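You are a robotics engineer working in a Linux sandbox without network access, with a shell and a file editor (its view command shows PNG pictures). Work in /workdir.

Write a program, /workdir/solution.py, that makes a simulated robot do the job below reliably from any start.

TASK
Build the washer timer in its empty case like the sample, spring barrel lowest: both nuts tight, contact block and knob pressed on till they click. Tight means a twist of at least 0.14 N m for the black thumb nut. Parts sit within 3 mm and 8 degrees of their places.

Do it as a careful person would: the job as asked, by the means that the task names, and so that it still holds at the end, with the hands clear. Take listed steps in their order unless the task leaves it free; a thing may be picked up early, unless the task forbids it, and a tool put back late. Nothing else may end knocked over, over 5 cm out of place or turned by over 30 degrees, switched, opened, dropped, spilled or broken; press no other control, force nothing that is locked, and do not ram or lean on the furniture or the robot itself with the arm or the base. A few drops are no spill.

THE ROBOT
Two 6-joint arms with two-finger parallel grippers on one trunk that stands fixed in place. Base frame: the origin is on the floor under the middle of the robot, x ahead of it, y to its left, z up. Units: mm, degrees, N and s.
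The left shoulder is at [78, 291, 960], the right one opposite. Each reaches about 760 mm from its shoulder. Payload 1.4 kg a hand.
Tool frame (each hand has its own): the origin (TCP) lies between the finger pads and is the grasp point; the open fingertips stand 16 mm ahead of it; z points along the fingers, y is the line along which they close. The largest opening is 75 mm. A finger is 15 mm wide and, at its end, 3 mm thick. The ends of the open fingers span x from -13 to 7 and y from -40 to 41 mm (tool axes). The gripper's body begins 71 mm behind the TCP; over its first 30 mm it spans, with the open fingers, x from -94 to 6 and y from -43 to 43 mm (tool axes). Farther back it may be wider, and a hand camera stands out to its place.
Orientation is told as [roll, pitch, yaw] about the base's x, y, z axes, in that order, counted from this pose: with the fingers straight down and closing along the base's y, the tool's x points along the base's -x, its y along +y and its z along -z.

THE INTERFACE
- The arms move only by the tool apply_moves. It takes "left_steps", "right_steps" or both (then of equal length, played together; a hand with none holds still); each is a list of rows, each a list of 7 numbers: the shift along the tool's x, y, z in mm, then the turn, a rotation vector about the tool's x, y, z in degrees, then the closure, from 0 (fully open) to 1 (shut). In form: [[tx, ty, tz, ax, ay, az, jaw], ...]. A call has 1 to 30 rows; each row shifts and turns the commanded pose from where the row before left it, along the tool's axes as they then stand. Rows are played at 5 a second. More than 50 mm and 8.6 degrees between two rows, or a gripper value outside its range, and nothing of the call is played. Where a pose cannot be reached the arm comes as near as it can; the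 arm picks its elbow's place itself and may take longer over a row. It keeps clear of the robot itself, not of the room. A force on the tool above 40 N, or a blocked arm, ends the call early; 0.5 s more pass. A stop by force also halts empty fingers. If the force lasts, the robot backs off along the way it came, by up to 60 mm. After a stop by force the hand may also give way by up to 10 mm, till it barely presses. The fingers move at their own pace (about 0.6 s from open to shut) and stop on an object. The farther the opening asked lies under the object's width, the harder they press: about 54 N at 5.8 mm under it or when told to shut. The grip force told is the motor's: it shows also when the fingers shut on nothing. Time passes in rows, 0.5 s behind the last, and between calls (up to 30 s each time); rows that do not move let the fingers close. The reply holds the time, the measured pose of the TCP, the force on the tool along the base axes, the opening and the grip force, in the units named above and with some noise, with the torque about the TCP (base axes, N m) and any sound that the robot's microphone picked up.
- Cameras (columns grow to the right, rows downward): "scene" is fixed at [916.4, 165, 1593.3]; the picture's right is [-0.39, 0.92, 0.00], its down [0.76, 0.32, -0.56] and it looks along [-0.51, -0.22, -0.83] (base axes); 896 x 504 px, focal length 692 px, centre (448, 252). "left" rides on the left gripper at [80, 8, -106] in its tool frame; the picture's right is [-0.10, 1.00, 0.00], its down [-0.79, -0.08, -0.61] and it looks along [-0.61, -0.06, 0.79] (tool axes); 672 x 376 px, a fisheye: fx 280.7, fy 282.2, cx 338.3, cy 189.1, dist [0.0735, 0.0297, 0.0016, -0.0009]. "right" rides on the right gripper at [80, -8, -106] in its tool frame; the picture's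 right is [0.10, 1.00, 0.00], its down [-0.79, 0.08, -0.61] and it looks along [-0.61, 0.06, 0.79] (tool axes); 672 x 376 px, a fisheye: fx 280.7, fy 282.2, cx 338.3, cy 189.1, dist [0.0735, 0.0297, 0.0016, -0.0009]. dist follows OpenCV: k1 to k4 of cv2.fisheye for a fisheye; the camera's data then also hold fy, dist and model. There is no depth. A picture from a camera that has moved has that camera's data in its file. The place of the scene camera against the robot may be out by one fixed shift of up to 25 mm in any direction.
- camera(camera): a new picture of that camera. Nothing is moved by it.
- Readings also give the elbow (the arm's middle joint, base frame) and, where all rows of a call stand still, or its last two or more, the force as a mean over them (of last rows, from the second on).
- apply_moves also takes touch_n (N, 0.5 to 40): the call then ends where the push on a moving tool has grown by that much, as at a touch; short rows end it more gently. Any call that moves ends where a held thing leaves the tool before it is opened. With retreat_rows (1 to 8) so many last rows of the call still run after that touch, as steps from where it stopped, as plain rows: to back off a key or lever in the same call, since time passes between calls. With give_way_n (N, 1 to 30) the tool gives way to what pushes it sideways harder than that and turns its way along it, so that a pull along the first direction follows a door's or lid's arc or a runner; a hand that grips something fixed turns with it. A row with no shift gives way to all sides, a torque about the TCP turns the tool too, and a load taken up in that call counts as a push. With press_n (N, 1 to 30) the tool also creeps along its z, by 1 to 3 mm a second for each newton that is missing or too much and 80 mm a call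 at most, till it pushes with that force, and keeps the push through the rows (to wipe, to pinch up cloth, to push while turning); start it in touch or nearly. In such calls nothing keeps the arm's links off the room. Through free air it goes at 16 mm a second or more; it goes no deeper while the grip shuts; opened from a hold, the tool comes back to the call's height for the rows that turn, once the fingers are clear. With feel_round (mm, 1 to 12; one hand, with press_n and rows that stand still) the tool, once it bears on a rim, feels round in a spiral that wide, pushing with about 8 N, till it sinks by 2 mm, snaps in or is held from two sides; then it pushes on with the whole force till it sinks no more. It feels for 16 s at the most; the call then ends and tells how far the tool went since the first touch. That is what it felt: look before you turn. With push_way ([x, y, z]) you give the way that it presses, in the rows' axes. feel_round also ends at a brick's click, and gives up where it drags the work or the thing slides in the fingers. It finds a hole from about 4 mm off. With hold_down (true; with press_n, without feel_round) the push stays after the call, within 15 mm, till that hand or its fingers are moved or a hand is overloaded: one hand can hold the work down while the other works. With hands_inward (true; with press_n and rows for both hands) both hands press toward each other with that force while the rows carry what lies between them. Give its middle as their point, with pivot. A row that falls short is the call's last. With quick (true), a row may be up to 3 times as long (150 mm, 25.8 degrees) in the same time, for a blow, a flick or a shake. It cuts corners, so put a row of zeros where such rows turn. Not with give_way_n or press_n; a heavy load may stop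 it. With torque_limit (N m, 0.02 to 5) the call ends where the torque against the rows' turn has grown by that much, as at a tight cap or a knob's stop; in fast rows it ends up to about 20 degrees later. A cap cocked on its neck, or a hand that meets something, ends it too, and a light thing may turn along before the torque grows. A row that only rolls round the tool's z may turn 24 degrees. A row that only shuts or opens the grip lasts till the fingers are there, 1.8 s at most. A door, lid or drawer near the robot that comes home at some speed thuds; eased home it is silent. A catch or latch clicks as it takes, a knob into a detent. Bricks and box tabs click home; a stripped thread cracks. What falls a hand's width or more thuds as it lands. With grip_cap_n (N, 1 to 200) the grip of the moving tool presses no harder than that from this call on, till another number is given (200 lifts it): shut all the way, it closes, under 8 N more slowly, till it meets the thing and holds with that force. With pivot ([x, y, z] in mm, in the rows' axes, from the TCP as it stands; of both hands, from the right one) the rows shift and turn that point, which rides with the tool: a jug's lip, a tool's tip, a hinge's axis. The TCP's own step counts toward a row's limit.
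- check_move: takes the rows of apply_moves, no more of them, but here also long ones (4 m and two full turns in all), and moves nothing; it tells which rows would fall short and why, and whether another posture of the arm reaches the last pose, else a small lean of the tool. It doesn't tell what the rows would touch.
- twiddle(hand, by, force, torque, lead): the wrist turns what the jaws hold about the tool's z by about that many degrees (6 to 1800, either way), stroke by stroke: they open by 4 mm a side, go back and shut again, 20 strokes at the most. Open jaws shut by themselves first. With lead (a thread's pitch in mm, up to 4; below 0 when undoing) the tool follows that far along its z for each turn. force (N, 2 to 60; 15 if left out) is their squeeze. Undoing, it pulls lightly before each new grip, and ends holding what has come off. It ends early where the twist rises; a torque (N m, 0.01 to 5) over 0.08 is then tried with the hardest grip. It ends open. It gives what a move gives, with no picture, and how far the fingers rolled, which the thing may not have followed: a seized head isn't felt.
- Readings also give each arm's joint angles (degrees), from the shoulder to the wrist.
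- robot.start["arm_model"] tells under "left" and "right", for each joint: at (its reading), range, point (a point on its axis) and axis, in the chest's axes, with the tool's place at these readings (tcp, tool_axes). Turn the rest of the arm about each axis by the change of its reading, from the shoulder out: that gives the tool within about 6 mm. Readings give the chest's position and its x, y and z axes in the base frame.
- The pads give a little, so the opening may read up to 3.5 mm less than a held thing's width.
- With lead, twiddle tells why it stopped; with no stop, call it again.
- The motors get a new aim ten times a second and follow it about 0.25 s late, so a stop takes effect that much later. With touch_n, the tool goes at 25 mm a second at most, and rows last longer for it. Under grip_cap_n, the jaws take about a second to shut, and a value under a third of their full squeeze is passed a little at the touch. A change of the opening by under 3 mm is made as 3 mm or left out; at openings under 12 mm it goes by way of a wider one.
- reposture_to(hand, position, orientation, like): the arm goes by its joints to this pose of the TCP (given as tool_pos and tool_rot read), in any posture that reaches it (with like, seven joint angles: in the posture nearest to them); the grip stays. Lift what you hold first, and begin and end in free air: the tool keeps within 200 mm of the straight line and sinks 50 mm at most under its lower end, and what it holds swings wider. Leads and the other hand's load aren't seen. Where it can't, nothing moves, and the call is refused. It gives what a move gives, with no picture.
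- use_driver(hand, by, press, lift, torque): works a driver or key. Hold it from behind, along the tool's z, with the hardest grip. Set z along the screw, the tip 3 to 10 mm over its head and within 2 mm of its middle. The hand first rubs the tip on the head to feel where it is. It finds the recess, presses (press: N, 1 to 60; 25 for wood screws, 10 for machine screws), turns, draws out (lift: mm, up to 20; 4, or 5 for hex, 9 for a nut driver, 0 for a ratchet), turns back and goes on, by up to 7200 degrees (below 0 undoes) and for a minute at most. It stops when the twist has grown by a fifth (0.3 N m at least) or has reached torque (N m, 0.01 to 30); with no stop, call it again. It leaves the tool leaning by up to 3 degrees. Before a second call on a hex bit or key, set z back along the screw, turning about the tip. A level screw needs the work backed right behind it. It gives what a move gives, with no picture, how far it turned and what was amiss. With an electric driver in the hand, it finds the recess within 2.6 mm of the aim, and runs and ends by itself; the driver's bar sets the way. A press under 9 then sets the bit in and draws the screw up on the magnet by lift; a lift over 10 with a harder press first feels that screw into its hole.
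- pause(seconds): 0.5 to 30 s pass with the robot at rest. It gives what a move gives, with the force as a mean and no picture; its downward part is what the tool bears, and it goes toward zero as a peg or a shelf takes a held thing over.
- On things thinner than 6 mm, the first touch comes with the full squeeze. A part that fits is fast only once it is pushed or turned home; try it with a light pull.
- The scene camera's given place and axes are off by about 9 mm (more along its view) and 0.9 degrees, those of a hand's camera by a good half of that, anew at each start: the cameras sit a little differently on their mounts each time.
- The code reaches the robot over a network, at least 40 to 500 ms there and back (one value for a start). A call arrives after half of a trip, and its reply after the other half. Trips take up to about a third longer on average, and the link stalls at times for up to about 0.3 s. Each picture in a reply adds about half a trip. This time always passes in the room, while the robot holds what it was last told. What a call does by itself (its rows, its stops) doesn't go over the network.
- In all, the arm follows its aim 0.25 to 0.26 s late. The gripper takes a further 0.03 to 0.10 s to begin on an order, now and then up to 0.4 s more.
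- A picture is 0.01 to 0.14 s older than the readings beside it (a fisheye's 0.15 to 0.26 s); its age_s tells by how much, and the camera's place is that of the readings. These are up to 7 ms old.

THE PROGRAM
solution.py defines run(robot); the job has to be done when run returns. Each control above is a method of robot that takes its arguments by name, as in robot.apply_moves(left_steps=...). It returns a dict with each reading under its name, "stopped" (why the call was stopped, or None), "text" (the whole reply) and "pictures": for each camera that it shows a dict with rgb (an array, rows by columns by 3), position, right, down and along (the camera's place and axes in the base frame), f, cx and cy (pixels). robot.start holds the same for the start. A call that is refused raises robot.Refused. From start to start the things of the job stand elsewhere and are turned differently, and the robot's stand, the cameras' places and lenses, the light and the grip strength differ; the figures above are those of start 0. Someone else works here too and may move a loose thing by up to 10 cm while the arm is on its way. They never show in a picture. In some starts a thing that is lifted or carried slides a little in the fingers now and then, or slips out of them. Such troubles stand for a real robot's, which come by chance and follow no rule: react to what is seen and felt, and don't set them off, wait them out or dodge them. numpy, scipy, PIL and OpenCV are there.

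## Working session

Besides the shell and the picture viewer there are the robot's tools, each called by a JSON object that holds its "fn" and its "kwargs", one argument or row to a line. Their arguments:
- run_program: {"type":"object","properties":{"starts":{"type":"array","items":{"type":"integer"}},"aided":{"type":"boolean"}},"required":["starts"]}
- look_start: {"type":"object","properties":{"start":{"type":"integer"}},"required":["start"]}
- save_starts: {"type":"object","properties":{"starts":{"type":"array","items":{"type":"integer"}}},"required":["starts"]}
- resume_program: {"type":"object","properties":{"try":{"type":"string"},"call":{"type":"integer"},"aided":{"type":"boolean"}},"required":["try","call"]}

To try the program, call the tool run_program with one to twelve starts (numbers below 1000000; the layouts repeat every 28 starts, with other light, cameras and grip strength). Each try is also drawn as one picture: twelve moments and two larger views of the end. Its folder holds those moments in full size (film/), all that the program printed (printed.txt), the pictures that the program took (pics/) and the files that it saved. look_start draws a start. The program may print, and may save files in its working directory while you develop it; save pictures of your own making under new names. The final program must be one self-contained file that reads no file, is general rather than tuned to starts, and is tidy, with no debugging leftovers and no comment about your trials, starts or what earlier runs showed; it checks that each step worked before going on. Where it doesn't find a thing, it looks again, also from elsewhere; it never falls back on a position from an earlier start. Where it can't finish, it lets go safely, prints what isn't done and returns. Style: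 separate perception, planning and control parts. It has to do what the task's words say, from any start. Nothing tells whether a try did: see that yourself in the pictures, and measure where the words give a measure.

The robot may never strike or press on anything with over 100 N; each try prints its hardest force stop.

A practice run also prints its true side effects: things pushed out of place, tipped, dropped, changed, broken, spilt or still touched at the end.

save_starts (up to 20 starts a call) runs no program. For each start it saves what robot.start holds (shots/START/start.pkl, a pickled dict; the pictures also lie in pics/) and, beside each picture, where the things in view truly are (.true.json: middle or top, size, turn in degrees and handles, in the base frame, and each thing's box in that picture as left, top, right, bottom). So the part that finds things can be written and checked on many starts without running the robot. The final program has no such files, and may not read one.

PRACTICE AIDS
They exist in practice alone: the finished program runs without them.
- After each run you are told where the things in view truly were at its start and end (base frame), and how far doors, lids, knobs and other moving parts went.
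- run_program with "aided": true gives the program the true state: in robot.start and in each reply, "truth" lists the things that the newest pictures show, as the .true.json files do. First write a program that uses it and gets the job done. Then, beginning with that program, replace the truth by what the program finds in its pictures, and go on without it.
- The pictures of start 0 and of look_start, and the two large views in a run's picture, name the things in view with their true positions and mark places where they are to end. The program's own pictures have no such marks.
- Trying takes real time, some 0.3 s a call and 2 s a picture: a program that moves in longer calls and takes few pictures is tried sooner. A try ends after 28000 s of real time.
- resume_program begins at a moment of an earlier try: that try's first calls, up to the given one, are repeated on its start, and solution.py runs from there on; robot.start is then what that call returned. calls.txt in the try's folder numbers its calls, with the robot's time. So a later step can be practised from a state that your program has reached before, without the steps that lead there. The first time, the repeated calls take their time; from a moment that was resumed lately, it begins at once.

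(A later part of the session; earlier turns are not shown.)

View /workdir/v/a.png

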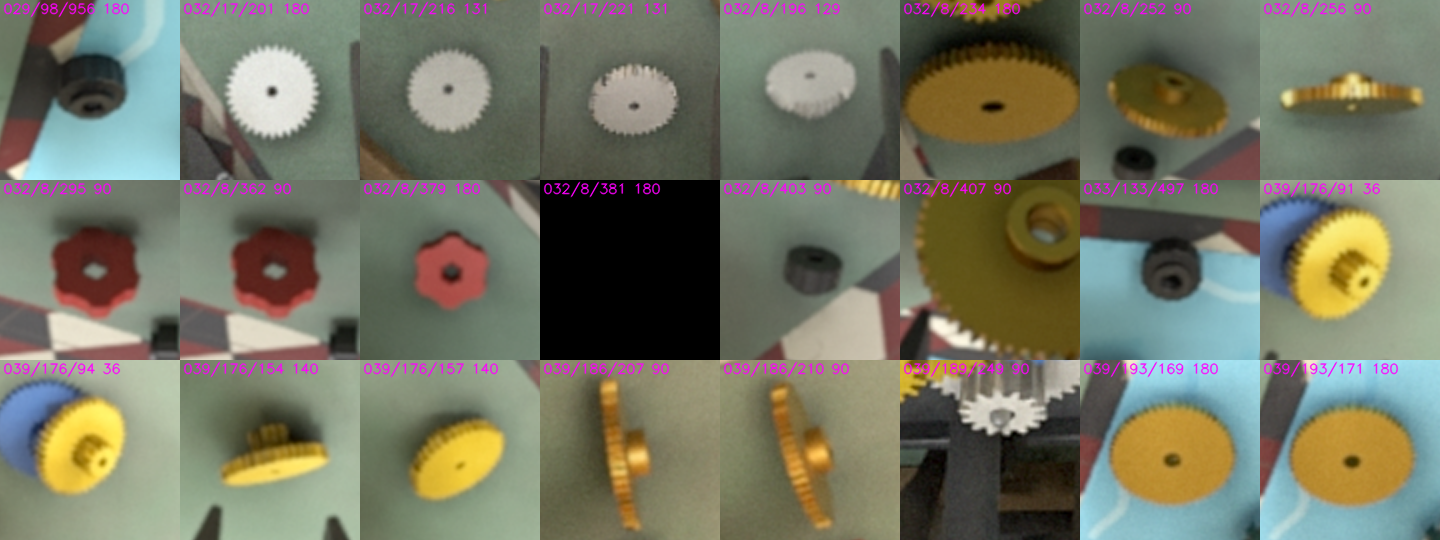

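```bash
cd /workdir && wc -l src/*.py && cat src/25_finding.py
```

```text
   224 src/10_geometry.py
   238 src/15_things.py
   269 src/20_tracking.py
   428 src/25_finding.py
   160 src/30_kinematics.py
   371 src/35_planning.py
   260 src/50_arm.py
   450 src/60_hand.py
   237 src/70_job.py
  2637 total
# ======================================================================================
# Perception: finding the case and the loose parts
# ======================================================================================

BENCH_HEIGHT = 738.0


def hue(image):
    """Red over green and green over blue, as logarithms."""
    return -np.diff(np.log(image + 0.03), axis=-1)


def tint(image, middle, width):
    """How near each pixel comes to a hue."""
    return np.exp(-0.5 * np.sum(((hue(image) - middle) / width) ** 2, -1), dtype=np.float32) * (image.max(-1) > 0.12)


def woodiness(image):
    return tint(image, (0.3, 0.38), (0.13, 0.17))


def ground_grid(low, high, pitch, height=0.0):
    x, y = (np.arange(a, b, pitch) for a, b in zip(low, high))
    return np.stack(np.meshgrid(x, y, [height], indexing="ij"), -1)[:, :, 0]


def find_case(picture):
    """The robot's base in the case frame, roughly, from the wooden bases on the green mat."""
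    picture.pose = picture.told
    grid = ground_grid((-100, -900), (1100, 900), 4, BENCH_HEIGHT + 10)
    pixels = picture.pixels(grid)
    looks = np.dstack([woodiness(picture.image), tint(picture.image, (-0.14, 0.2), (0.1, 0.15))])
    looks = sample(cv2.GaussianBlur(looks, (0, 0), 1), pixels) * picture.shows(pixels)[..., None]
    window = ground_grid((-320, -320), (321, 321), 4, 100)
    _, stuff, _ = cast([(CASE, HERE), (BENCH, HERE)], 1e5 * UP, unit(window - 1e5 * UP).reshape(-1, 3))
    stuff = stuff.reshape(window.shape[:2])
    templates = [cv2.GaussianBlur(np.select([stuff == STUFFS.index(s) for s in ("wood", "mat", "tray")], weights,
                                            0).astype(np.float32), (0, 0), 1)
                 for weights in ((5, -0.3, -1), (0, 0.3, -0.5))]
    found = []
    for yaw in np.arange(0.0, 360, 3):
        spin = cv2.getRotationMatrix2D((80, 80), yaw, 1)
        score = sum(cv2.filter2D(looks[..., k], -1, cv2.warpAffine(template, spin, template.shape))
                    for k, template in enumerate(templates))
        found.append((score.max(), yaw, *grid.reshape(-1, 3)[score.argmax()]))
    _, yaw, x, y, _ = max(found)
    return inverse(upright((x, y, BENCH_HEIGHT), yaw))


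def search_camera(picture, doubt, others=()):
    """Fits the pose of a picture within a wide doubt, beginning with the outlines of the wooden bases."""
    guess = picture.pose
    outline = outline_of(picture, (CASE, BENCH), HERE, width=0.5)
    wooden = outline.stuff == STUFFS.index("wood")
    k = np.flatnonzero(wooden[:, 0] != wooden[:, 1])[::4]
    if len(k) < 10:
        return Fit(guess)
    inward = outline.normals[k] * np.where(wooden[k, 1:], 1, -1)
    wood, root = woodiness(picture.image), np.linalg.cholesky(doubt)
    random = np.random.default_rng(0)

    def ranked(middle, share, blur, count):
        soft = cv2.GaussianBlur(wood, (0, 0), blur)
        steps = np.vstack([middle, middle + share * random.normal(size=(count, 6)) @ root.T])
        pixels = picture.project(moved(inverse(guess @ nudge(steps)), outline.points[k]))
        rise = sample(soft, pixels + 2 * inward) - sample(soft, pixels - (2 + blur) * inward)
        return steps[np.argsort(-(rise * picture.shows(pixels)).sum(1))]

    fits = []
    for step in ranked(np.zeros(6), 1.3, 4, 8000)[:4]:
        for share, blur in ((0.4, 3), (0.2, 2), (0.1, 1.5)):
            step = ranked(step, share, blur, 1000)[0]
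        picture.pose = guess @ nudge(step)
        fits.append(fit_camera(picture, doubt / 4, others, (6, 4, 3, 2, 1.5)))
    picture.pose = guess
    return max(fits, key=lambda fit: fit.support)


# The ranges of red over green, of green over blue and of the brightness of lit faces.
SHADES = {
    "grey": [(-0.05, 0.11), (-0.05, 0.21), (0.25, 1)], "white": [(-0.03, 0.14), (0, 0.28), (0.48, 1)],
    "yellow": [(0, 0.28), (0.45, 1.5), (0.5, 1)], "blue": [(-0.6, -0.07), (-0.55, -0.17), (0.35, 1)],
    "brass": [(0, 0.37), (0.1, 1.3), (0.35, 1)], "red": [(0.45, 1.2), (0, 0.3), (0.43, 1)],
    "brown": [(0.22, 0.55), (0.12, 0.47), (0.25, 0.8)], "black": [(-0.03, 0.14), (-0.02, 0.25), (0.1, 0.52)],
    "cream": [(-0.02, 0.12), (0, 0.27), (0.53, 1)], "clear": [(-0.1, 0.15), (-0.1, 0.24), (0.3, 1)],
    "bore": [(-1, 1), (-1, 1), (0, 1)],
}


def shade_match(image, stuff):
    """How well the colour of each pixel goes with a stuff."""
    low, high = np.array(SHADES[stuff]).T
    shade = np.concatenate([hue(image), image.max(-1, keepdims=True)], -1)
    off = (shade - np.clip(shade, low, high)) / (0.04, 0.06, 0.07)
    return np.exp(-0.5 * np.sum(off ** 2, -1), dtype=np.float32)


def edge_field(image):
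    """The direction of the edge at each pixel as a doubled angle, with a length near one at clear edges."""
    along_x, along_y = np.gradient(cv2.GaussianBlur(np.log(image + 0.15), (0, 0), 1), axis=(0, 1))
    doubled = np.sum((along_x + 1j * along_y) ** 2, -1)
    doubled /= np.abs(doubled) + 0.04 ** 2
    return np.dstack([doubled.real, doubled.imag]).astype(np.float32)


def face_height(solid, stance):
    """The height of most of what shows of a solid from above."""
    heights = silhouette(solid, stance, 0.0, -UP)[0]
    return np.median(heights[np.isfinite(heights)])


def silhouette(solid, stance, height, ray):
    """The heights and stuffs of a solid that are seen along a ray through the points of a level plane."""
    half = int(solid.radius / -ray[2]) + 4
    window = ground_grid((-half, -half), (half + 0.5, half + 0.5), 1.0)
    eye = moved(stance, solid.middle) * (1, 1, 0) + height * UP - 1e5 * ray
    rays = unit(window + 1e5 * ray).reshape(-1, 3)
    reach, stuff, _ = cast([(solid, stance)], eye, rays)
    return (eye[2] + reach * rays[:, 2]).reshape(window.shape[:2]), stuff.reshape(window.shape[:2])


def template(solid, stance, height, ray):
    """The edge field of a solid and the stuffs on it, as they show in a level plane; what juts out is plain."""
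    heights, stuff = silhouette(solid, stance, height, ray)
    stuff = np.where((heights > height + 1) | (stuff == STUFFS.index("steel")), solid.stuff[0], stuff)
    field = edge_field(np.where(stuff[..., None] > 0, PALETTE[stuff], 2.0))
    return field / np.sum(field ** 2), stuff


def bore_match(picture, solid, pose):
    """A factor that is the lower the less dark the holes of a solid look."""
    bores = solid.cylinders[solid.stuff[len(solid.boxes):] == STUFFS.index("bore")]
    if not len(bores) or lean_of(pose) > 45:
        return 0.9
    x, y, radius, _, top = bores.T[..., None]
    cos, sin = ALL_ROUND[:, :2, 0].T

    def brightness(off):
        points = np.stack([x + off * cos, y + off * sin, top + 0 * cos], -1)
        return sample(picture.image, picture.pixels(moved(pose, points))).mean(-1)

    darkest = brightness(radius * (np.arange(len(cos)) % 5) / 4).min(1)
    face = np.median(brightness(radius + 2.3), 1)
    return 0.5 + 0.5 * np.clip(3 * (1 - darkest / np.maximum(face, 0.01)), 0, 1).mean()


def right_way_round(picture, part, pose):
    """The pose, turned end for end if it is the top plate's and the shaft hole shows on the other side."""
    def spot(plate):
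        strip = ground_grid((-3.5, SHAFT[1] - 14), (3.6, SHAFT[1] + 14.1), 0.5, 4.0)
        pixels = picture.pixels(strip @ plate[:3, :3].T + plate[:3, 3])
        strip = cv2.GaussianBlur(np.log(np.clip(sample(picture.image, pixels), 0, 1) + 0.05), (0, 0), 2.5)[3:-3]
        before, middle, after = strip[:, :-28], strip[:, 14:-14], strip[:, 28:]
        contrast = np.sqrt(max(np.sum((middle - before) * (middle - after), -1).max(), 0))
        return contrast if picture.shows(pixels).all() else np.nan

    if part.kind == "plate" and spot(turned(pose, 180)) > 1.5 * spot(pose) + 0.1:
        return turned(pose, 180)
    return pose


def outline_match(picture, part, pose, others):
    """The share of a part's outline that a picture shows at about a pose."""
    doubt = along_own_axes(pose, spread((2, 2, 1), (0.5, 0.5, 3 if part.has_heading(pose) else 0.01)))
    return fit_part(picture, part, pose, doubt, others, (3, 2, 1.5)).support


def plan_of(picture, area, height, others):
    """A picture drawn onto a level plane, a pixel to a millimetre: the points, their colours, and which it shows."""
    grid = ground_grid(*area, 1.0, height)
    sight = grid[::2, ::2] - picture.pose[:3, 3]
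    free = cast(others, picture.pose[:3, 3], unit(sight).reshape(-1, 3))[0].reshape(sight.shape[:2]) > length(sight) - 1
    pixels = picture.pixels(grid)
    shown = picture.shows(pixels, 2) & free.repeat(2, 0).repeat(2, 1)[:len(grid), :grid.shape[1]]
    return grid, np.clip(sample(picture.image, pixels), 0, 1), shown


def peaks_of(scores, count):
    """Where the highest peaks of a map of scores lie."""
    peaks = scores * (scores == cv2.dilate(scores, np.ones((11, 11))))
    return list(zip(*np.unravel_index(np.argsort(-peaks, None)[:count], peaks.shape)))


def sight_part(picture, part, stances, area, others, ray=-UP, count=8):
    """The likeliest (score, pose) of a part within an area; it rests in one of the stances among the others."""
    height, margin = face_height(part.solid, stances[0]), int(part.solid.radius / -ray[2]) + 4
    grid, image, shown = plan_of(picture, area + [[-margin], [margin]], height, others)
    field = edge_field(image) * shown[..., None]
    matches = {stuff: shade_match(image, STUFFS[stuff]) * shown for stuff in set(part.solid.stuff)
               if STUFFS[stuff] in SHADES}
    best, stance_at = np.zeros(shown.shape), np.zeros(shown.shape, int)
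    for k, stance in enumerate(stances):
        edges, stuffs = template(part.solid, stance, height, ray)
        outline = sum(cv2.filter2D(field[..., c], -1, edges[..., c]) for c in range(2))
        colour = sum(cv2.filter2D(match, -1, (stuffs == stuff) / np.sum(stuffs > 0))
                     for stuff, match in matches.items())
        score = np.maximum(outline, 0) * colour
        stance_at[score > best], best = k, np.maximum(best, score)
    best[:margin] = best[-margin:] = best[:, :margin] = best[:, -margin:] = 0
    found = []
    for at in peaks_of(best, count):
        stance = stances[stance_at[at]]
        pose = shifted(stance, (grid[at] - moved(stance, part.solid.middle)) * (1, 1, 0))
        pose = right_way_round(picture, part, pose)
        score = best[at] * bore_match(picture, part.solid, pose)
        found.append((score * outline_match(picture, part, pose, others) if score > 0.08 else 0, pose))
    return sorted(found, key=lambda sighting: -sighting[0])


def sight_stances(picture, part, pose, others):
    """(score, pose) of a part close to a pose, for each of its stances."""
    point, sightings = moved(pose, part.solid.middle), []
    level = PLATE_TOP if point[2] > PLATE_TOP else ground_at(point)
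    for stance in part.stances:
        yaws = yaw_of(pose) - yaw_of(stance) + np.arange(0, 360, 10 if part.has_heading(stance) else 360)
        poses, ray = raised(turned(stance, yaws), level), unit(point - picture.pose[:3, 3])
        sightings.append(sight_part(picture, part, poses, around(point, 16), others, ray, 2)[0])
    return sightings


def blots(picture, part, area, level, others):
    """Points on a level area at which a picture shows a patch of a part's colour and size."""
    grid, image, shown = plan_of(picture, area, level + 10.0, others)
    match = shade_match(image, STUFFS[part.solid.stuff[0]]) * shown
    inner, outer = (cv2.GaussianBlur(match, (0, 0), share * part.solid.radius) for share in (0.35, 1))
    steep = unit(picture.pose[:3, 3] - grid)[..., 2] > 0.6
    return [grid[at] - 10 * UP for at in peaks_of((inner - outer) * steep, 5) if steep[at]]


def share_seen(picture, part, pose, others):
    """How much of a part at a pose a picture would show."""
    points = moved(pose, part.corners)
    sight = points - picture.pose[:3, 3]
    free = cast(others, picture.pose[:3, 3], unit(sight))[0] > length(sight) - 8
    return np.mean(free & picture.shows(picture.pixels(points)))


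def clarity(picture, part, pose, others):
    """The weight of a picture as a witness for a part at a pose."""
    sight = picture.pose[:3, 3] - pose[:3, 3]
    return share_seen(picture, part, pose, others) ** 3 * (unit(sight)[2] * picture.focal[0] / length(sight)) ** 2


def sight_part_in_all(pictures, part, stances, area, others):
    """(score, pose) of a part's likeliest places, each rated by all pictures that show that place."""
    sightings = [sight_part(picture, part, stances, area, others) for picture in pictures]
    rated = []
    for own, found in enumerate(sightings):
        for score, pose in found:
            middle = moved(pose, part.solid.middle)
            votes = np.array([max(vote * (length(moved(other, part.solid.middle) - middle) < 9) for vote, other in seen)
                              for seen in sightings])
            if score > 0 and score == votes[own]:
                weights = np.array([clarity(picture, part, pose, others) for picture in pictures])
                if (votes * weights).argmax() == own:
                    rated.append((votes @ weights / (weights.sum() + 0.05), pose))
    return rated


def sight_toppled(pictures, part, others):
    """(score, pose) of a part in each of its stances, wherever the pictures show a blot of its colour."""
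    places, rated = [], []
    grounds = [(WORKPLACE, 0)] + [(ON_PLATE, PLATE_TOP)] * int(part.seat[2, 3] >= PLATE_TOP)
    for point in (point for picture in pictures for ground in grounds for point in blots(picture, part, *ground, others)):
        if all(length(point - place) > 12 for place in places):
            places.append(point)
    for pose in upright(np.reshape(places, (-1, 3))):
        weights = np.array([clarity(picture, part, pose, others) for picture in pictures])
        clearest = [k for k in np.argsort(-weights)[:2] if weights[k] > 0.1]
        for sightings in zip(*(sight_stances(pictures[k], part, pose, others) for k in clearest)):
            rated.append((np.average([score for score, _ in sightings], weights=weights[clearest]), sightings[0][1]))
    return rated


WORKPLACE = np.array([(-200.0, -300.0), (130.0, 470.0)])
IN_CASE = np.array([(-40.0, -60.0), (40.0, 60.0)])
ON_PLATE = np.array([(-20.0, -71.0), (20.0, 71.0)])
LEAST_SCORE, SURE_SCORE = 0.15, 0.35


def around(point, reach):
    return np.array([point[:2] - reach, point[:2] + reach])


def turned(pose, yaws):
    """The pose, turned about the vertical through its origin."""
    return frame(about_z(yaws) @ pose[:3, :3], pose[:3, 3])


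def lies_askew(part, pose):
    """Tells whether a part leans on the edge of the mat."""
    corners, middle = moved(pose, part.corners), moved(pose, part.solid.middle)
    return corners[:, 2].min() < 7 and ground_at(corners).max() > ground_at(0.8 * middle + 0.2 * corners).min()


def stance_of(part, pose):
    """The stance into which a part falls from a pose."""
    return max(part.stances, key=lambda stance: stance[2, :3] @ pose[2, :3] + 0.45 * (stance is part.stances[0]))


def settled(part, pose):
    """The pose in which a part that is left at about this pose comes to rest."""
    stance = stance_of(part, pose)
    pose = pose @ inverse(stance)
    x, y, z = pose[:3, 3]
    ledge = next((height for height in (PLATE_AT[2], FLOOR) if abs(z - height) < 3), z)
    return upright((x, y, ground_at(pose[:3, 3]) if z < 7 or lean_of(pose) > 30 else ledge), yaw_of(pose)) @ stance


def sight_near(picture, part, expected, others, wide=False):
    """(score, pose) of the best sighting of a part close to an expected pose, or widely around it."""
    yaws = {"round": ([0], [0]), "plate": (np.r_[-12:13:3], np.r_[-90:90:4]),
            "block": (np.r_[-12:13:3, 168:193:3], np.r_[0:360:4])}[part.kind][wide]
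    area = around(moved(expected, part.solid.middle), 120 if wide else 20)
    found = sight_part(picture, part, turned(expected, yaws), area, others)[0]
    note(f"   sight {found[0]:.2f}", found[1][:3, 3] - expected[:3, 3])  #DBG
    return found


def sight_again(picture, part, expected, others):
    """(score, pose) of a part that is expected at a pose; it may have tipped over or been moved."""
    best = sight_near(picture, part, expected, others)
    if part.kind != "plate" and (moved(expected, part.corners)[:, 2].min() < 7 or part.is_toppled(expected)):
        sightings = sight_stances(picture, part, expected, others)
        if part.is_toppled(expected):
            best = next(found for found in sightings if stance_of(part, found[1]) is stance_of(part, expected))
        tipped = max(sightings, key=lambda sighting: sighting[0])
        from_above = unit((picture.pose - expected)[:3, 3])[2] > 0.95
        margin = 1.4 if part.is_toppled(tipped[1]) and (from_above or part.is_toppled(expected)) else 1.15
        note(f"   stance {tipped[0]:.2f} lean {lean_of(tipped[1]):.0f}")  #DBG
        best = tipped if tipped[0] > max(margin * best[0] + 0.05, 0.2) else best
    if best[0] < SURE_SCORE:
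        farther = sight_near(picture, part, expected, others, wide=True)
        best = farther if farther[0] > max(1.5 * best[0], LEAST_SCORE) else best
    return best


def fit_resting(picture, part, pose, sink, others):
    """Fits a part that rests on something at about that pose; sink is the doubt of the camera's height."""
    rest = settled(part, pose)
    askew, ray = lies_askew(part, rest), unit(moved(pose, part.solid.middle) - picture.pose[:3, 3])
    start, lean = (pose, 7) if askew else (frame(rest[:3, :3], pose[:3, 3]), 0.5)
    shifts = (1.5, 1.5, 1)
    if ray[2] < -0.35:      # steep enough to tell the distance from the height of the ground
        start, shifts = shifted(start, ray * (rest - pose)[2, 3] / ray[2]), (4, 4, sink / 2 + askew)
    doubt = along_own_axes(start, spread(shifts, (lean, lean, 3 if part.has_heading(rest) else 0.01)))
    vague = start[:3, 1] if part.kind == "plate" else unit(ray * (1, 1, 0))
    fits = [fit_part(picture, part, shifted(start, along * vague), doubt, others, (6, 4, 3, 2, 1.5))
            for along in (0, -4, 4)]
    fit = max(fits, key=lambda fit: fit.support + (0.1 if part.round else 0.02) * (fit is fits[0]))
    note(f"   fit {fit.support:.2f}/{fit.count} sink {sink:.1f}", fit.pose[:3, 3] - pose[:3, 3], fit.pose[:3, 3], f"lean {lean_of(fit.pose):.0f} ray {ray[2]:.2f}")  #DBG
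    return fit


def hiding_places(part, anywhere):
    """The stances and areas in which a loose part is looked for."""
    if part.kind == "plate":
        on_trestle = turned(upright(PLATE_AT), np.r_[-6:7:3, 174:187:3]), around(np.array(PLATE_AT), 30)
        return [on_trestle] + [(turned(raised(HERE, z), np.r_[0:360:3]), WORKPLACE) for z in (0, 10) if anywhere]
    stances = [HERE[None]] if part.round else [ALL_ROUND @ LYING, ALL_ROUND]
    return [(stances[0], WORKPLACE)] + [(raised(poses, FLOOR), IN_CASE) for poses in stances if anywhere]


class World:
    """What is known about the parts."""

    def __init__(self):
        self.parts = timer_parts()
        self.base = None        # the robot's
        self.false_leads = []

    def loose_bodies(self, without=None):
        """Everything but the housings and the mat."""
        parts = [(p.solid, p.pose) for p in self.parts if p is not without and p.pose is not None]
        return [*FURNITURE, (TRUNK, self.base), *parts]

    def bodies(self, without=None):
        return HOUSINGS + self.loose_bodies(without)

    def bodies_before(self, part):
        """All but the part, as it will be when the parts before it are built in."""
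        turn_of = self.parts.index(part)
        waiting = [(p.solid, p.pose) for p in self.parts[turn_of + 1:] if p.pose is not None]
        return HOUSINGS + FURNITURE + [(p.solid, p.seat) for p in self.parts[:turn_of]] + waiting

    def neighbours_of(self, part):
        """The loose parts close to a part, the nearest first."""
        gaps = {other: length((other.pose - part.pose)[:2, 3]) for other in self.parts
                if other is not part and other.pose is not None and not other.mounted}
        return sorted((other for other in gaps if gaps[other] < 100), key=gaps.get)

    def missing(self):
        return [part for part in self.parts if part.pose is None]

    def survey(self, pictures, wanted):
        """Looks for all loose parts afresh, and for the wanted one also in odd places.

        Parts that the pictures do not show keep their places.
        """
        before = {part: part.pose for part in self.parts if not part.mounted}
        for part in before:
            part.pose = None
        self._assign(pictures, list(before), anywhere=False)
        for part in self.missing():
            part.pose = before[part]
        if wanted.pose is None:
            self._assign(pictures, [wanted], anywhere=True)

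    def _assign(self, pictures, parts, anywhere):
        """Gives the parts the best sightings that no other part has a better claim to."""
        sightings = [(score, pose, part) for part in parts for stances, area in hiding_places(part, anywhere)
                     for score, pose in sight_part_in_all(pictures, part, stances, area, self.bodies())]
        sightings += [(score, pose, part) for part in parts if anywhere and part.kind != "plate"
                      for score, pose in sight_toppled(pictures, part, self.bodies())]
        for score, pose, part in sorted(sightings, key=lambda sighting: -sighting[0]):
            middle = moved(pose, part.solid.middle)
            claimed = any(length(moved(other.pose, other.solid.middle) - middle) < 19
                          for other in self.parts if other.pose is not None)
            claimed |= part.fastening == "thread" and length(middle[:2] - part.seat[:2, 3]) < 6
            refuted = score < SURE_SCORE and any(name == part.name and length(place - middle) < 12
                                                 for name, place in self.false_leads)
            off_trestle = part.kind == "plate" and length(pose[:2, 3] - PLATE_AT[:2]) > 45
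            least = LEAST_SCORE * (1 + 0.5 * off_trestle + 0.3 * part.is_toppled(pose))
            if score > least and part.pose is None and not claimed and not refuted:
                part.pose = settled(part, pose)
                part.score = score  #DBG
```

```bash
cd /workdir && cat src/35_planning.py
```

```text
# ======================================================================================
# Planning: room for the hand, grips and routes
# ======================================================================================

class Relief:
    """The heights of the things on the table, each widened by several margins."""
    MARGINS = (1.5, 3, 5, 8, 22)
    CRAMP = np.array([np.inf, 5, 2, 0.7, 0, 0])     # the cost of keeping only so many of the margins
    CORNER, SIZE = np.array([-400, -500]), np.array([700, 1200])
    CLUTTER = Solid([(130, 300, -500, 700, 0, 35, "unknown")])

    def __init__(self, bodies, part=None):
        """The pin or shaft that goes through the part is left out."""
        height = np.full(self.SIZE[::-1], -20, np.float32)
        hulls = [moved(pose, hull) for solid, pose in (*bodies, (self.CLUTTER, HERE)) if solid is not TRUNK
                 for hull in solid.hulls()]
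        for hull in sorted(hulls, key=lambda points: points[:, 2].max()):
            if hull[:, 2].max() > 0.5:
                cv2.fillConvexPoly(height, cv2.convexHull(self._cells(hull)), float(hull[:, 2].max()))
        if part is not None and part.round:
            cv2.circle(height, self._cells(part.seat[:3, 3]).tolist(), int(part.widths[0] / 2 - 1), -20, -1)
        discs = (cv2.getStructuringElement(cv2.MORPH_ELLIPSE, (2 * int(m) + 1,) * 2) for m in self.MARGINS)
        self.layers = np.stack([cv2.dilate(height, disc) for disc in discs], -1)
        self.layers[..., -1] = np.maximum(self.layers[..., -1], 12)

    def _cells(self, points):
        return np.clip(np.round(points[..., :2]) - self.CORNER, 0, self.SIZE - 1).astype(np.int32)

    def depths(self, points):
        """How deep a set of points lies in the things, for each margin."""
        cells = self._cells(points)
        return (self.layers[cells[..., 1], cells[..., 0]] - points[..., 2:].astype(np.float32)).max(-2)

    def cramp(self, points):
        return self.CRAMP[(self.depths(points) < -1).sum(-1)]

    def rise(self, points):
        """How far a set of points has to be raised to move sideways freely."""
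        return np.maximum(self.depths(points)[..., -1] + 8, 0)


TRUNK_ROOM = 10.0


def trunk_gap(points):
    """How near a set of points in the base frame comes to the trunk."""
    return length(points - np.clip(points, *TRUNK.boxes[0].T)).min(-1)


def overhang(points):
    """How far a set of points in the base frame has to go forward before it can rise past the trunk."""
    front, side, top = TRUNK.boxes[0, :, 1] + TRUNK_ROOM
    under = (np.abs(points[..., 1]) < side) & (points[..., 2] < top)
    return np.maximum((front + TRUNK_ROOM - points[..., 0]) * under, 0).max(-1)


def way_out(model, points):
    """The shift that takes a set of points from under the trunk."""
    return overhang(moved(inverse(model.base()), points))[..., None] * model.base()[:3, 0]


def trunk_costs(model, tools, hand):
    """What the trunk adds to the cost of bringing the hand down to each tool pose."""
    tools = inverse(model.base()) @ tools
    costs, near = np.zeros(len(tools)), np.flatnonzero(tools[:, 0, 3] < 400)
    points = moved(tools[near], hand[near])
    out = overhang(points)[:, None, None]
    gap = np.min([trunk_gap(points + out * (share, 0, 0) + height * UP)
                  for share, height in ((0, 0), (0, 20), (0.5, 35))], 0)
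    hidden = trunk_gap(moved(raised(tools[near], 15), np.linspace(CAMERA_AT, FINGERTIP, 12)))
    costs[near] = np.where(gap < TRUNK_ROOM, np.inf, (np.maximum(25 - gap, 0) / 10) ** 2)
    costs[near] += out[:, 0, 0] / 30 + np.maximum(12 - hidden, 0) / 6
    return costs


def strain(model, tools):
    """The cost of the arm's posture at tool poses; inf where it cannot or should not go."""
    joints = model.joints_for(tools, rounds=2)
    elbow = joints[..., ELBOW] + min(model.state[model.OFFSET][ELBOW], 0)
    spare = np.minimum(joints - model.chain.limits[:, 0], model.chain.limits[:, 1] - joints).min(-1)
    outriggers = moved(inverse(model.base()) @ tools, [CAMERA_AT, (-44, 0, -166), (-94, 0, -90)])
    off_arms = (outriggers[..., 0] > 150).all(-1)
    cost = (np.maximum(48 - elbow, 0) / 10) ** 2 + (np.maximum(15 - spare, 0) / 8) ** 2
    cost += ((joints[..., 4] - 90) / 50) ** 2 + 10 * (elbow < 28)
    return np.where((elbow > 23) & (elbow < 150) & (spare > 5) & off_arms, cost, np.inf)


def softness(model, tools):
    """How far the commanded pose has to lie off each tool pose to press downwards with a newton."""
    pose, axes, points = model.chain.walk(model.joints_for(tools, rounds=1))
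    rates = np.cross(axes, pose[..., None, :3, 3] - points)
    return length(np.sum(rates * np.radians(rates[..., 2] / STIFFNESS)[..., None], -2))


def above_ground(tools, hand):
    """The tool poses, raised where the hand would reach into the mat or the table."""
    lowest = np.sum(tools[..., None, 2, :3] * hand, -1).min(-1) + tools[..., 2, 3]
    return shifted(tools, np.maximum(ground_at(tools[..., :3, 3]) + 0.2 - lowest, 0)[..., None] * UP)


def pose_costs(model, tools, openings, relief):
    """What it costs to bring the hand down to each tool pose; inf where that cannot be done."""
    flat, openings = tools.reshape(-1, 4, 4), np.broadcast_to(openings, tools.shape[:-2]).ravel()
    costs = np.full(len(flat), np.inf)
    steep = np.flatnonzero((flat[:, 2, 2] < -0.55) & (np.abs(flat[:, 2, 1]) < 0.4))
    for k in np.array_split(steep, len(steep) // 600 + 1):
        cost = strain(model, flat[k])
        k, cost = k[np.isfinite(cost)], cost[np.isfinite(cost)]
        if len(k):
            hand = hand_points(openings[k])
            low = above_ground(flat[k], hand)
            points = moved(low, hand)
            high = shifted(low, np.maximum(relief.rise(points), 30)[:, None] * UP + way_out(model, points))
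            tilt = np.degrees(np.arcsin(-low[:, 2, 0]))
            cost = np.maximum(cost, strain(model, high)) + relief.cramp(points) + ((tilt - 10) / 28) ** 2
            cost += (np.maximum(18 - points[:, SHUT_HAND[:, 3] == 0, 2].min(1), 0) / 10) ** 2
            cost += trunk_costs(model, low, hand)
            costs[k] = np.where(low[:, 2, 3] - flat[k, 2, 3] < 4, cost, np.inf)
    return costs.reshape(tools.shape[:-2])


@dataclass
class Transfer:
    """One arm takes a part with one grip and puts it somewhere."""
    side: str
    grip: np.ndarray        # the tool in the part's frame
    width: float            # of the part, between the fingers
    room: float             # how much wider the fingers open around it
    start: np.ndarray       # the part's poses
    end: np.ndarray
    final: bool             # the end is the part's seat
    cost: float             # of the whole route


TRANSFER_COST = 3.0
ASKEW_COST = 8.0    # a part that is taken askew sits askew in the fingers
FINGER_ROOM, LEAST_ROOM = 12.0, 4.5
SOFT_ARM = 6.0      # mm per N; an arm that gives much more counts as blocked before a push fit clicks
WEDGING = -2.0      # a finger that goes into a narrow gap shoves the part aside
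WEDGING_COST = 6.0


def turns_of(part, step):
    return upright(np.zeros(3), np.arange(0.0, 360, step if part.round else 360))


def grip_costs(part, places, models, relief, room=FINGER_ROOM, step=10):
    """The costs of holding a part, by place, arm, turn and grip."""
    tools = places[:, None, None] @ turns_of(part, step)[:, None] @ part.grips
    return np.stack([pose_costs(model, tools, part.widths + room, relief) for model in models.values()], 1)


def is_hemmed_in(part, models, relief):
    return grip_costs(part, part.pose[None], models, relief).min() > 7


def resting_places(part, relief):
    """Poses in which a part can be put down on the mat between two transfers."""
    grid = ground_grid((-140, -130), (50, 270), 10).reshape(-1, 3)
    spots, rings = [], ALL_ROUND[:, :3, 0] * np.tile([36, 18], 18)[:, None]
    for spot in grid[relief.depths(grid[:, None] + rings)[:, 3] < 0]:
        if all(length(spot - other) > 45 for other in spots):
            spots.append(spot)
    spots = upright(np.reshape(spots, (-1, 3)))
    if part.round:
        return spots
    stances = [LYING, LEANING] if part.kind == "block" else [HERE]
    places = (spots[:, None, None] @ ALL_ROUND[::2, None] @ np.array(stances)).reshape(-1, 4, 4)
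    outline = moved(places, part.solid.points[::4])
    return places[(relief.depths(outline)[:, 3] < 0) & (ground_at(outline) == 0).all(-1)]


def shunning(shunned, side, tools):
    """What it adds to the cost of tool poses that transfers have gone wrong near them."""
    failed = [place @ move.grip for move in shunned if move.side == side for place in (move.start, move.end)]
    return sum(2 * np.exp(-(length(step_of(inverse(tool) @ tools)) / 25) ** 2) for tool in failed)


def cheapest(moves):
    return min((move for move in moves if np.isfinite(move.cost)), key=lambda move: move.cost, default=None)


def plan_transfer(part, models, relief, shunned=(), room=FINGER_ROOM, aside=False):
    """The first transfer of the cheapest route of a part to its seat; None if there is no route.

    models holds the ArmModel of each side; shunned lists earlier transfers that went wrong; aside asks
    for a route by way of a resting place.
    """
    step = 10 if room == FINGER_ROOM else 5
    sides, turns, places = list(models), turns_of(part, step), np.array([part.pose, part.seat])
    costs = grip_costs(part, places[:1], models, relief, room, step)
    if not np.isfinite(costs.min()):
        return None
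    costs = np.concatenate([costs, grip_costs(part, places[1:], models, relief, max(room, LEAST_ROOM), step)])
    if not part.round:
        square = np.abs(part.grips[:, :2, 1]).max(1) > 0.99
        awkward = (length(part.grips[:, :2, 3]) / 30) ** 2 + (part.kind == "block") * (part.grips[:, 2, 0] / 0.55) ** 4
        costs[1] += np.where(square, awkward, np.inf)
    if part.fastening == "click":
        tools = part.seat @ turns[:, None] @ part.grips
        costs[1] += [(softness(model, tools) / SOFT_ARM) ** 6 for model in models.values()]
    for k, side in enumerate(sides):
        costs[:, k] += shunning(shunned, side, places[:, None, None] @ turns[:, None] @ part.grips)
    askew = lies_askew(part, part.pose)
    if aside or askew or costs.min(2).sum(0).min() > TRANSFER_COST + 2:
        rests = resting_places(part, relief)
        rests = rests[length(step_of(inverse(part.pose) @ rests)) > 15]
        places = np.concatenate([places, rests])
        costs = np.concatenate([costs, grip_costs(part, rests, models, relief, step=step)])

    best = costs.min(2)
    to_go = np.where(np.arange(len(places)) == 1, 0, np.inf)
    for _ in range(3):
        onward = (best + to_go[:, None, None]).min(0)
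        to_go = np.minimum(to_go, (best + onward).min((1, 2)) + TRANSFER_COST)
    totals = best[0] + best + to_go[:, None, None] + TRANSFER_COST
    totals[1] += ASKEW_COST * askew
    totals[:1 + aside] = np.inf
    if not np.isfinite(totals.min()):
        return None
    place, side, grip = np.unravel_index(totals.argmin(), totals.shape)
    start, end = (places[k] @ turns[costs[k, side, :, grip].argmin()] for k in (0, place))
    return Transfer(sides[side], part.grips[grip], part.widths[grip], max(room, LEAST_ROOM), start, end, place == 1,
                    totals.min() + WEDGING_COST * (room < 0))


def plan_righting(part, models, relief, shunned=()):
    """A transfer that takes a toppled part by its rim and tips it back as far as it can; None if there is none."""
    _, _, radius, low, high = max(part.solid.cylinders, key=lambda cylinder: cylinder[2])
    grips, width = grips_all_round((0, 0, (low + high) / 2), 180), 2 * (radius + part.ripple) + part.teeth
    starts = turned(part.pose, np.arange(0.0, 360, 360 if part.has_heading(part.pose) else 15))
    leans = np.maximum(lean_of(part.pose) - np.arange(70, 101, 10), 0)
    stances = ALL_ROUND[::3, None] @ raised(np.array([leaning(part.solid, lean) for lean in leans]), 2)
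    ends = (resting_places(part, relief)[:, None, None] @ stances).reshape(-1, 4, 4)
    transfers = []
    for side, model in models.items():
        taking = pose_costs(model, starts[:, None] @ grips, width + FINGER_ROOM, relief)
        taking += shunning(shunned, side, starts[:, None] @ grips)
        for grip, costs in zip(grips, taking.T):
            if np.isfinite(costs.min()):
                putting = pose_costs(model, ends @ grip, width + FINGER_ROOM, relief) + lean_of(ends) / 2.5
                transfers.append(Transfer(side, grip, width, FINGER_ROOM, starts[costs.argmin()],
                                          ends[putting.argmin()], False, costs.min() + putting.min()))
    return cheapest(transfers)


@dataclass
class Pull:
    """One arm hooks a part from behind with its fingers a little open and draws it over the mat."""
    side: str
    opening: float
    hook: np.ndarray        # the tool behind the part
    way: np.ndarray         # the shift of the part
    cost: float             # with the transfer that follows


HOOK_GAP = 6.0
FLIPPING_COST = 30.0    # a part that is drawn over the edge of the mat may flip


def hooks(part, bearing, opening):
    """Tool poses in which the backs of the fingers can draw a part along a bearing, and how awkward each is."""
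    grid = np.meshgrid(np.arange(15.0, 51, 5), np.arange(-20.0, 21, 10), np.arange(-16.0, 17, 8), (-0.5, 0, 0.5))
    tilt, skew, roll, aside = (values.ravel() for values in grid)
    corners = moved(part.pose, part.corners)
    tip = np.array([*corners.mean(0)[:2], 0.7 * corners[:, 2].min() + 0.3 * corners[:, 2].max()])
    facing = about_z(bearing + 180 + skew)
    forward, across = facing[:, :, 0], facing[:, :, 1]
    beyond = ((forward + np.outer(np.tan(np.radians(tilt)), UP)) @ (corners - tip).T).max(1)
    axes = facing @ turn(np.outer(roll, (1, 0, 0))) @ tool_axes(tilt, 0.0)
    tips = tip + beyond[:, None] * forward + opening * aside[:, None] * across
    return frame(axes, tips - axes @ FINGERTIP), (skew / 20) ** 2 + (roll / 12) ** 2 + 16 * np.abs(aside)


def plan_pull(part, models, relief, later):
    """The cheapest pull that brings a part to where a hand can take it among the later things, or None."""
    middle = moved(part.pose, part.solid.middle)
    core = middle + 0.7 * (moved(part.pose, part.solid.points) - middle)
    opening = 0.7 * length(part.corners[:, :2]).max()
    stations, pulls = np.arange(-HOOK_GAP, 190, 9), []
    for bearing in np.arange(0.0, 360, 5):
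        ways = stations[:, None] * about_z(bearing)[:, 0]
        ways = ways[:1 + np.cumprod(relief.depths(core + ways[1:, None])[:, 0] < 0).sum()]
        over_edge = np.maximum.accumulate(np.mean(ground_at(core + ways[:, None]) != ground_at(middle), -1))
        tools, awkward = hooks(part, bearing, opening)
        tools = shifted(tools, ways[:, None])
        for side, model in models.items():
            usable = np.isfinite(pose_costs(model, tools[0], opening, relief))
            if len(ways) > 4 and usable.any():
                costs = np.maximum.accumulate(pose_costs(model, tools[:, usable], opening, relief)) + awkward[usable]
                costs += (stations[:len(ways)] / 80 + FLIPPING_COST * over_edge + 2.5 * TRANSFER_COST)[:, None]
                pulls += [Pull(side, opening, tools[0, usable][costs[k].argmin()], ways[k], costs[k].min())
                          for k in range(4, len(ways), 3)]
    pulls = sorted((pull for pull in pulls if np.isfinite(pull.cost)), key=lambda pull: pull.cost)[:40]
    for pull in pulls:
        pull.cost += grip_costs(part, shifted(part.pose, pull.way)[None], models, later).min()
    return cheapest(pulls)


def plan_move(part, models, relief, failed, later=None):
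    """The next Transfer or Pull for a part, or None; given the relief of later things, it is only moved clear."""
    shunned, aside = [move for move in failed if isinstance(move, Transfer)], later is not None
    if part.is_toppled(part.pose):
        return plan_righting(part, models, relief, shunned)
    transfer = plan_transfer(part, models, relief, shunned, FINGER_ROOM, aside)
    if transfer is not None and len(failed) < 4 and not is_hemmed_in(part, models, relief):
        return transfer
    for room in (LEAST_ROOM, WEDGING):
        transfer = transfer or plan_transfer(part, models, relief, shunned, room, aside)
    pull = plan_pull(part, models, relief, later or relief) if part.pose[2, 3] < 7 else None
    moves = sorted(filter(None, (transfer, pull)), key=lambda move: move.cost)
    return moves[len(failed) // 2 % len(moves)] if moves else None


@dataclass
class Strokes:
    """How an arm turns a nut: with one grip, from the first heading down to the last."""
    side: str
    seat: np.ndarray
    grip: np.ndarray
    first: float
    last: float

    def tools(self, headings):
        return turned(self.seat, headings) @ self.grip

    def arc(self, start, end):
        return self.tools(np.linspace(start, end, int(abs(end - start) / 14) + 2))

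    def heading_of(self, tool):
        middle = (self.first + self.last) / 2
        return middle + wrapped(yaw_of(level_axes(tool)) - middle)


def plan_strokes(nut, models, relief):
    """The longest strokes that an arm can make on a nut on its stud; None if there are none."""
    headings = np.arange(-360.0, 360, 5)
    grips = pinches(4)
    tools = turned(nut.seat, headings)[:, None] @ grips
    best, strokes = 0, None
    for side, model in models.items():
        costs = pose_costs(model, tools, nut.widths[0] + FINGER_ROOM, relief)
        for grip, cost in zip(grips, costs.T):
            for steps in range(6, 37, 2):
                worst = np.lib.stride_tricks.sliding_window_view(cost, steps + 1).max(1)
                worth = steps / (worst.min() + 4)
                if worth > best:
                    last = headings[worst.argmin()]
                    best, strokes = worth, Strokes(side, nut.seat, grip, last + 5 * steps, last)
    return strokes


def plan_view(model, mount, bodies, target, distance, elevation, swing=0.0):
    """A tool pose whose camera looks at a target as nearly as the arm allows from a distance and an elevation;
    swing turns the line of sight away from that from the shoulder."""
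    bearing = np.degrees(np.arctan2(*(target - model.shoulder_at)[1::-1])) + swing
    changes = np.stack(np.meshgrid(np.arange(-40, 301, 20), np.arange(-30, 31, 5), np.arange(-60, 61, 10)), -1)
    farther, steeper, aside = changes.reshape(-1, 3).T
    sight = mount[:3, :3] @ turn((13, 0, 0)) @ UP      # passes over the fingertips
    axes = tool_axes(np.degrees(np.arcsin(sight[2])) - elevation - steeper, bearing + aside)
    eyes = target - (distance + farther)[:, None] * (axes @ sight)
    tools = frame(axes, eyes - axes @ mount[:3, 3])
    to_base, relief, hand = inverse(model.base()), Relief(bodies), hand_points(FULL_OPENING)
    costs = strain(model, tools) + (farther / 50) ** 2 + (steeper / 10) ** 2 + (aside / 20) ** 2
    costs += (np.maximum(TRUNK.boxes[0, 0, 1] + 40 - moved(to_base, eyes)[:, 0], 0) / 12) ** 2
    for k in np.argsort(costs)[:np.isfinite(costs).sum()]:
        if relief.rise(moved(raised(tools[k], -25), hand)) or trunk_gap(moved(to_base @ tools[k], hand)) < 25:
            continue
        if cast(bodies, eyes[k], unit(target - eyes[k])[None])[0][0] > length(target - eyes[k]) - 35:
            return tools[k]
    return None
```

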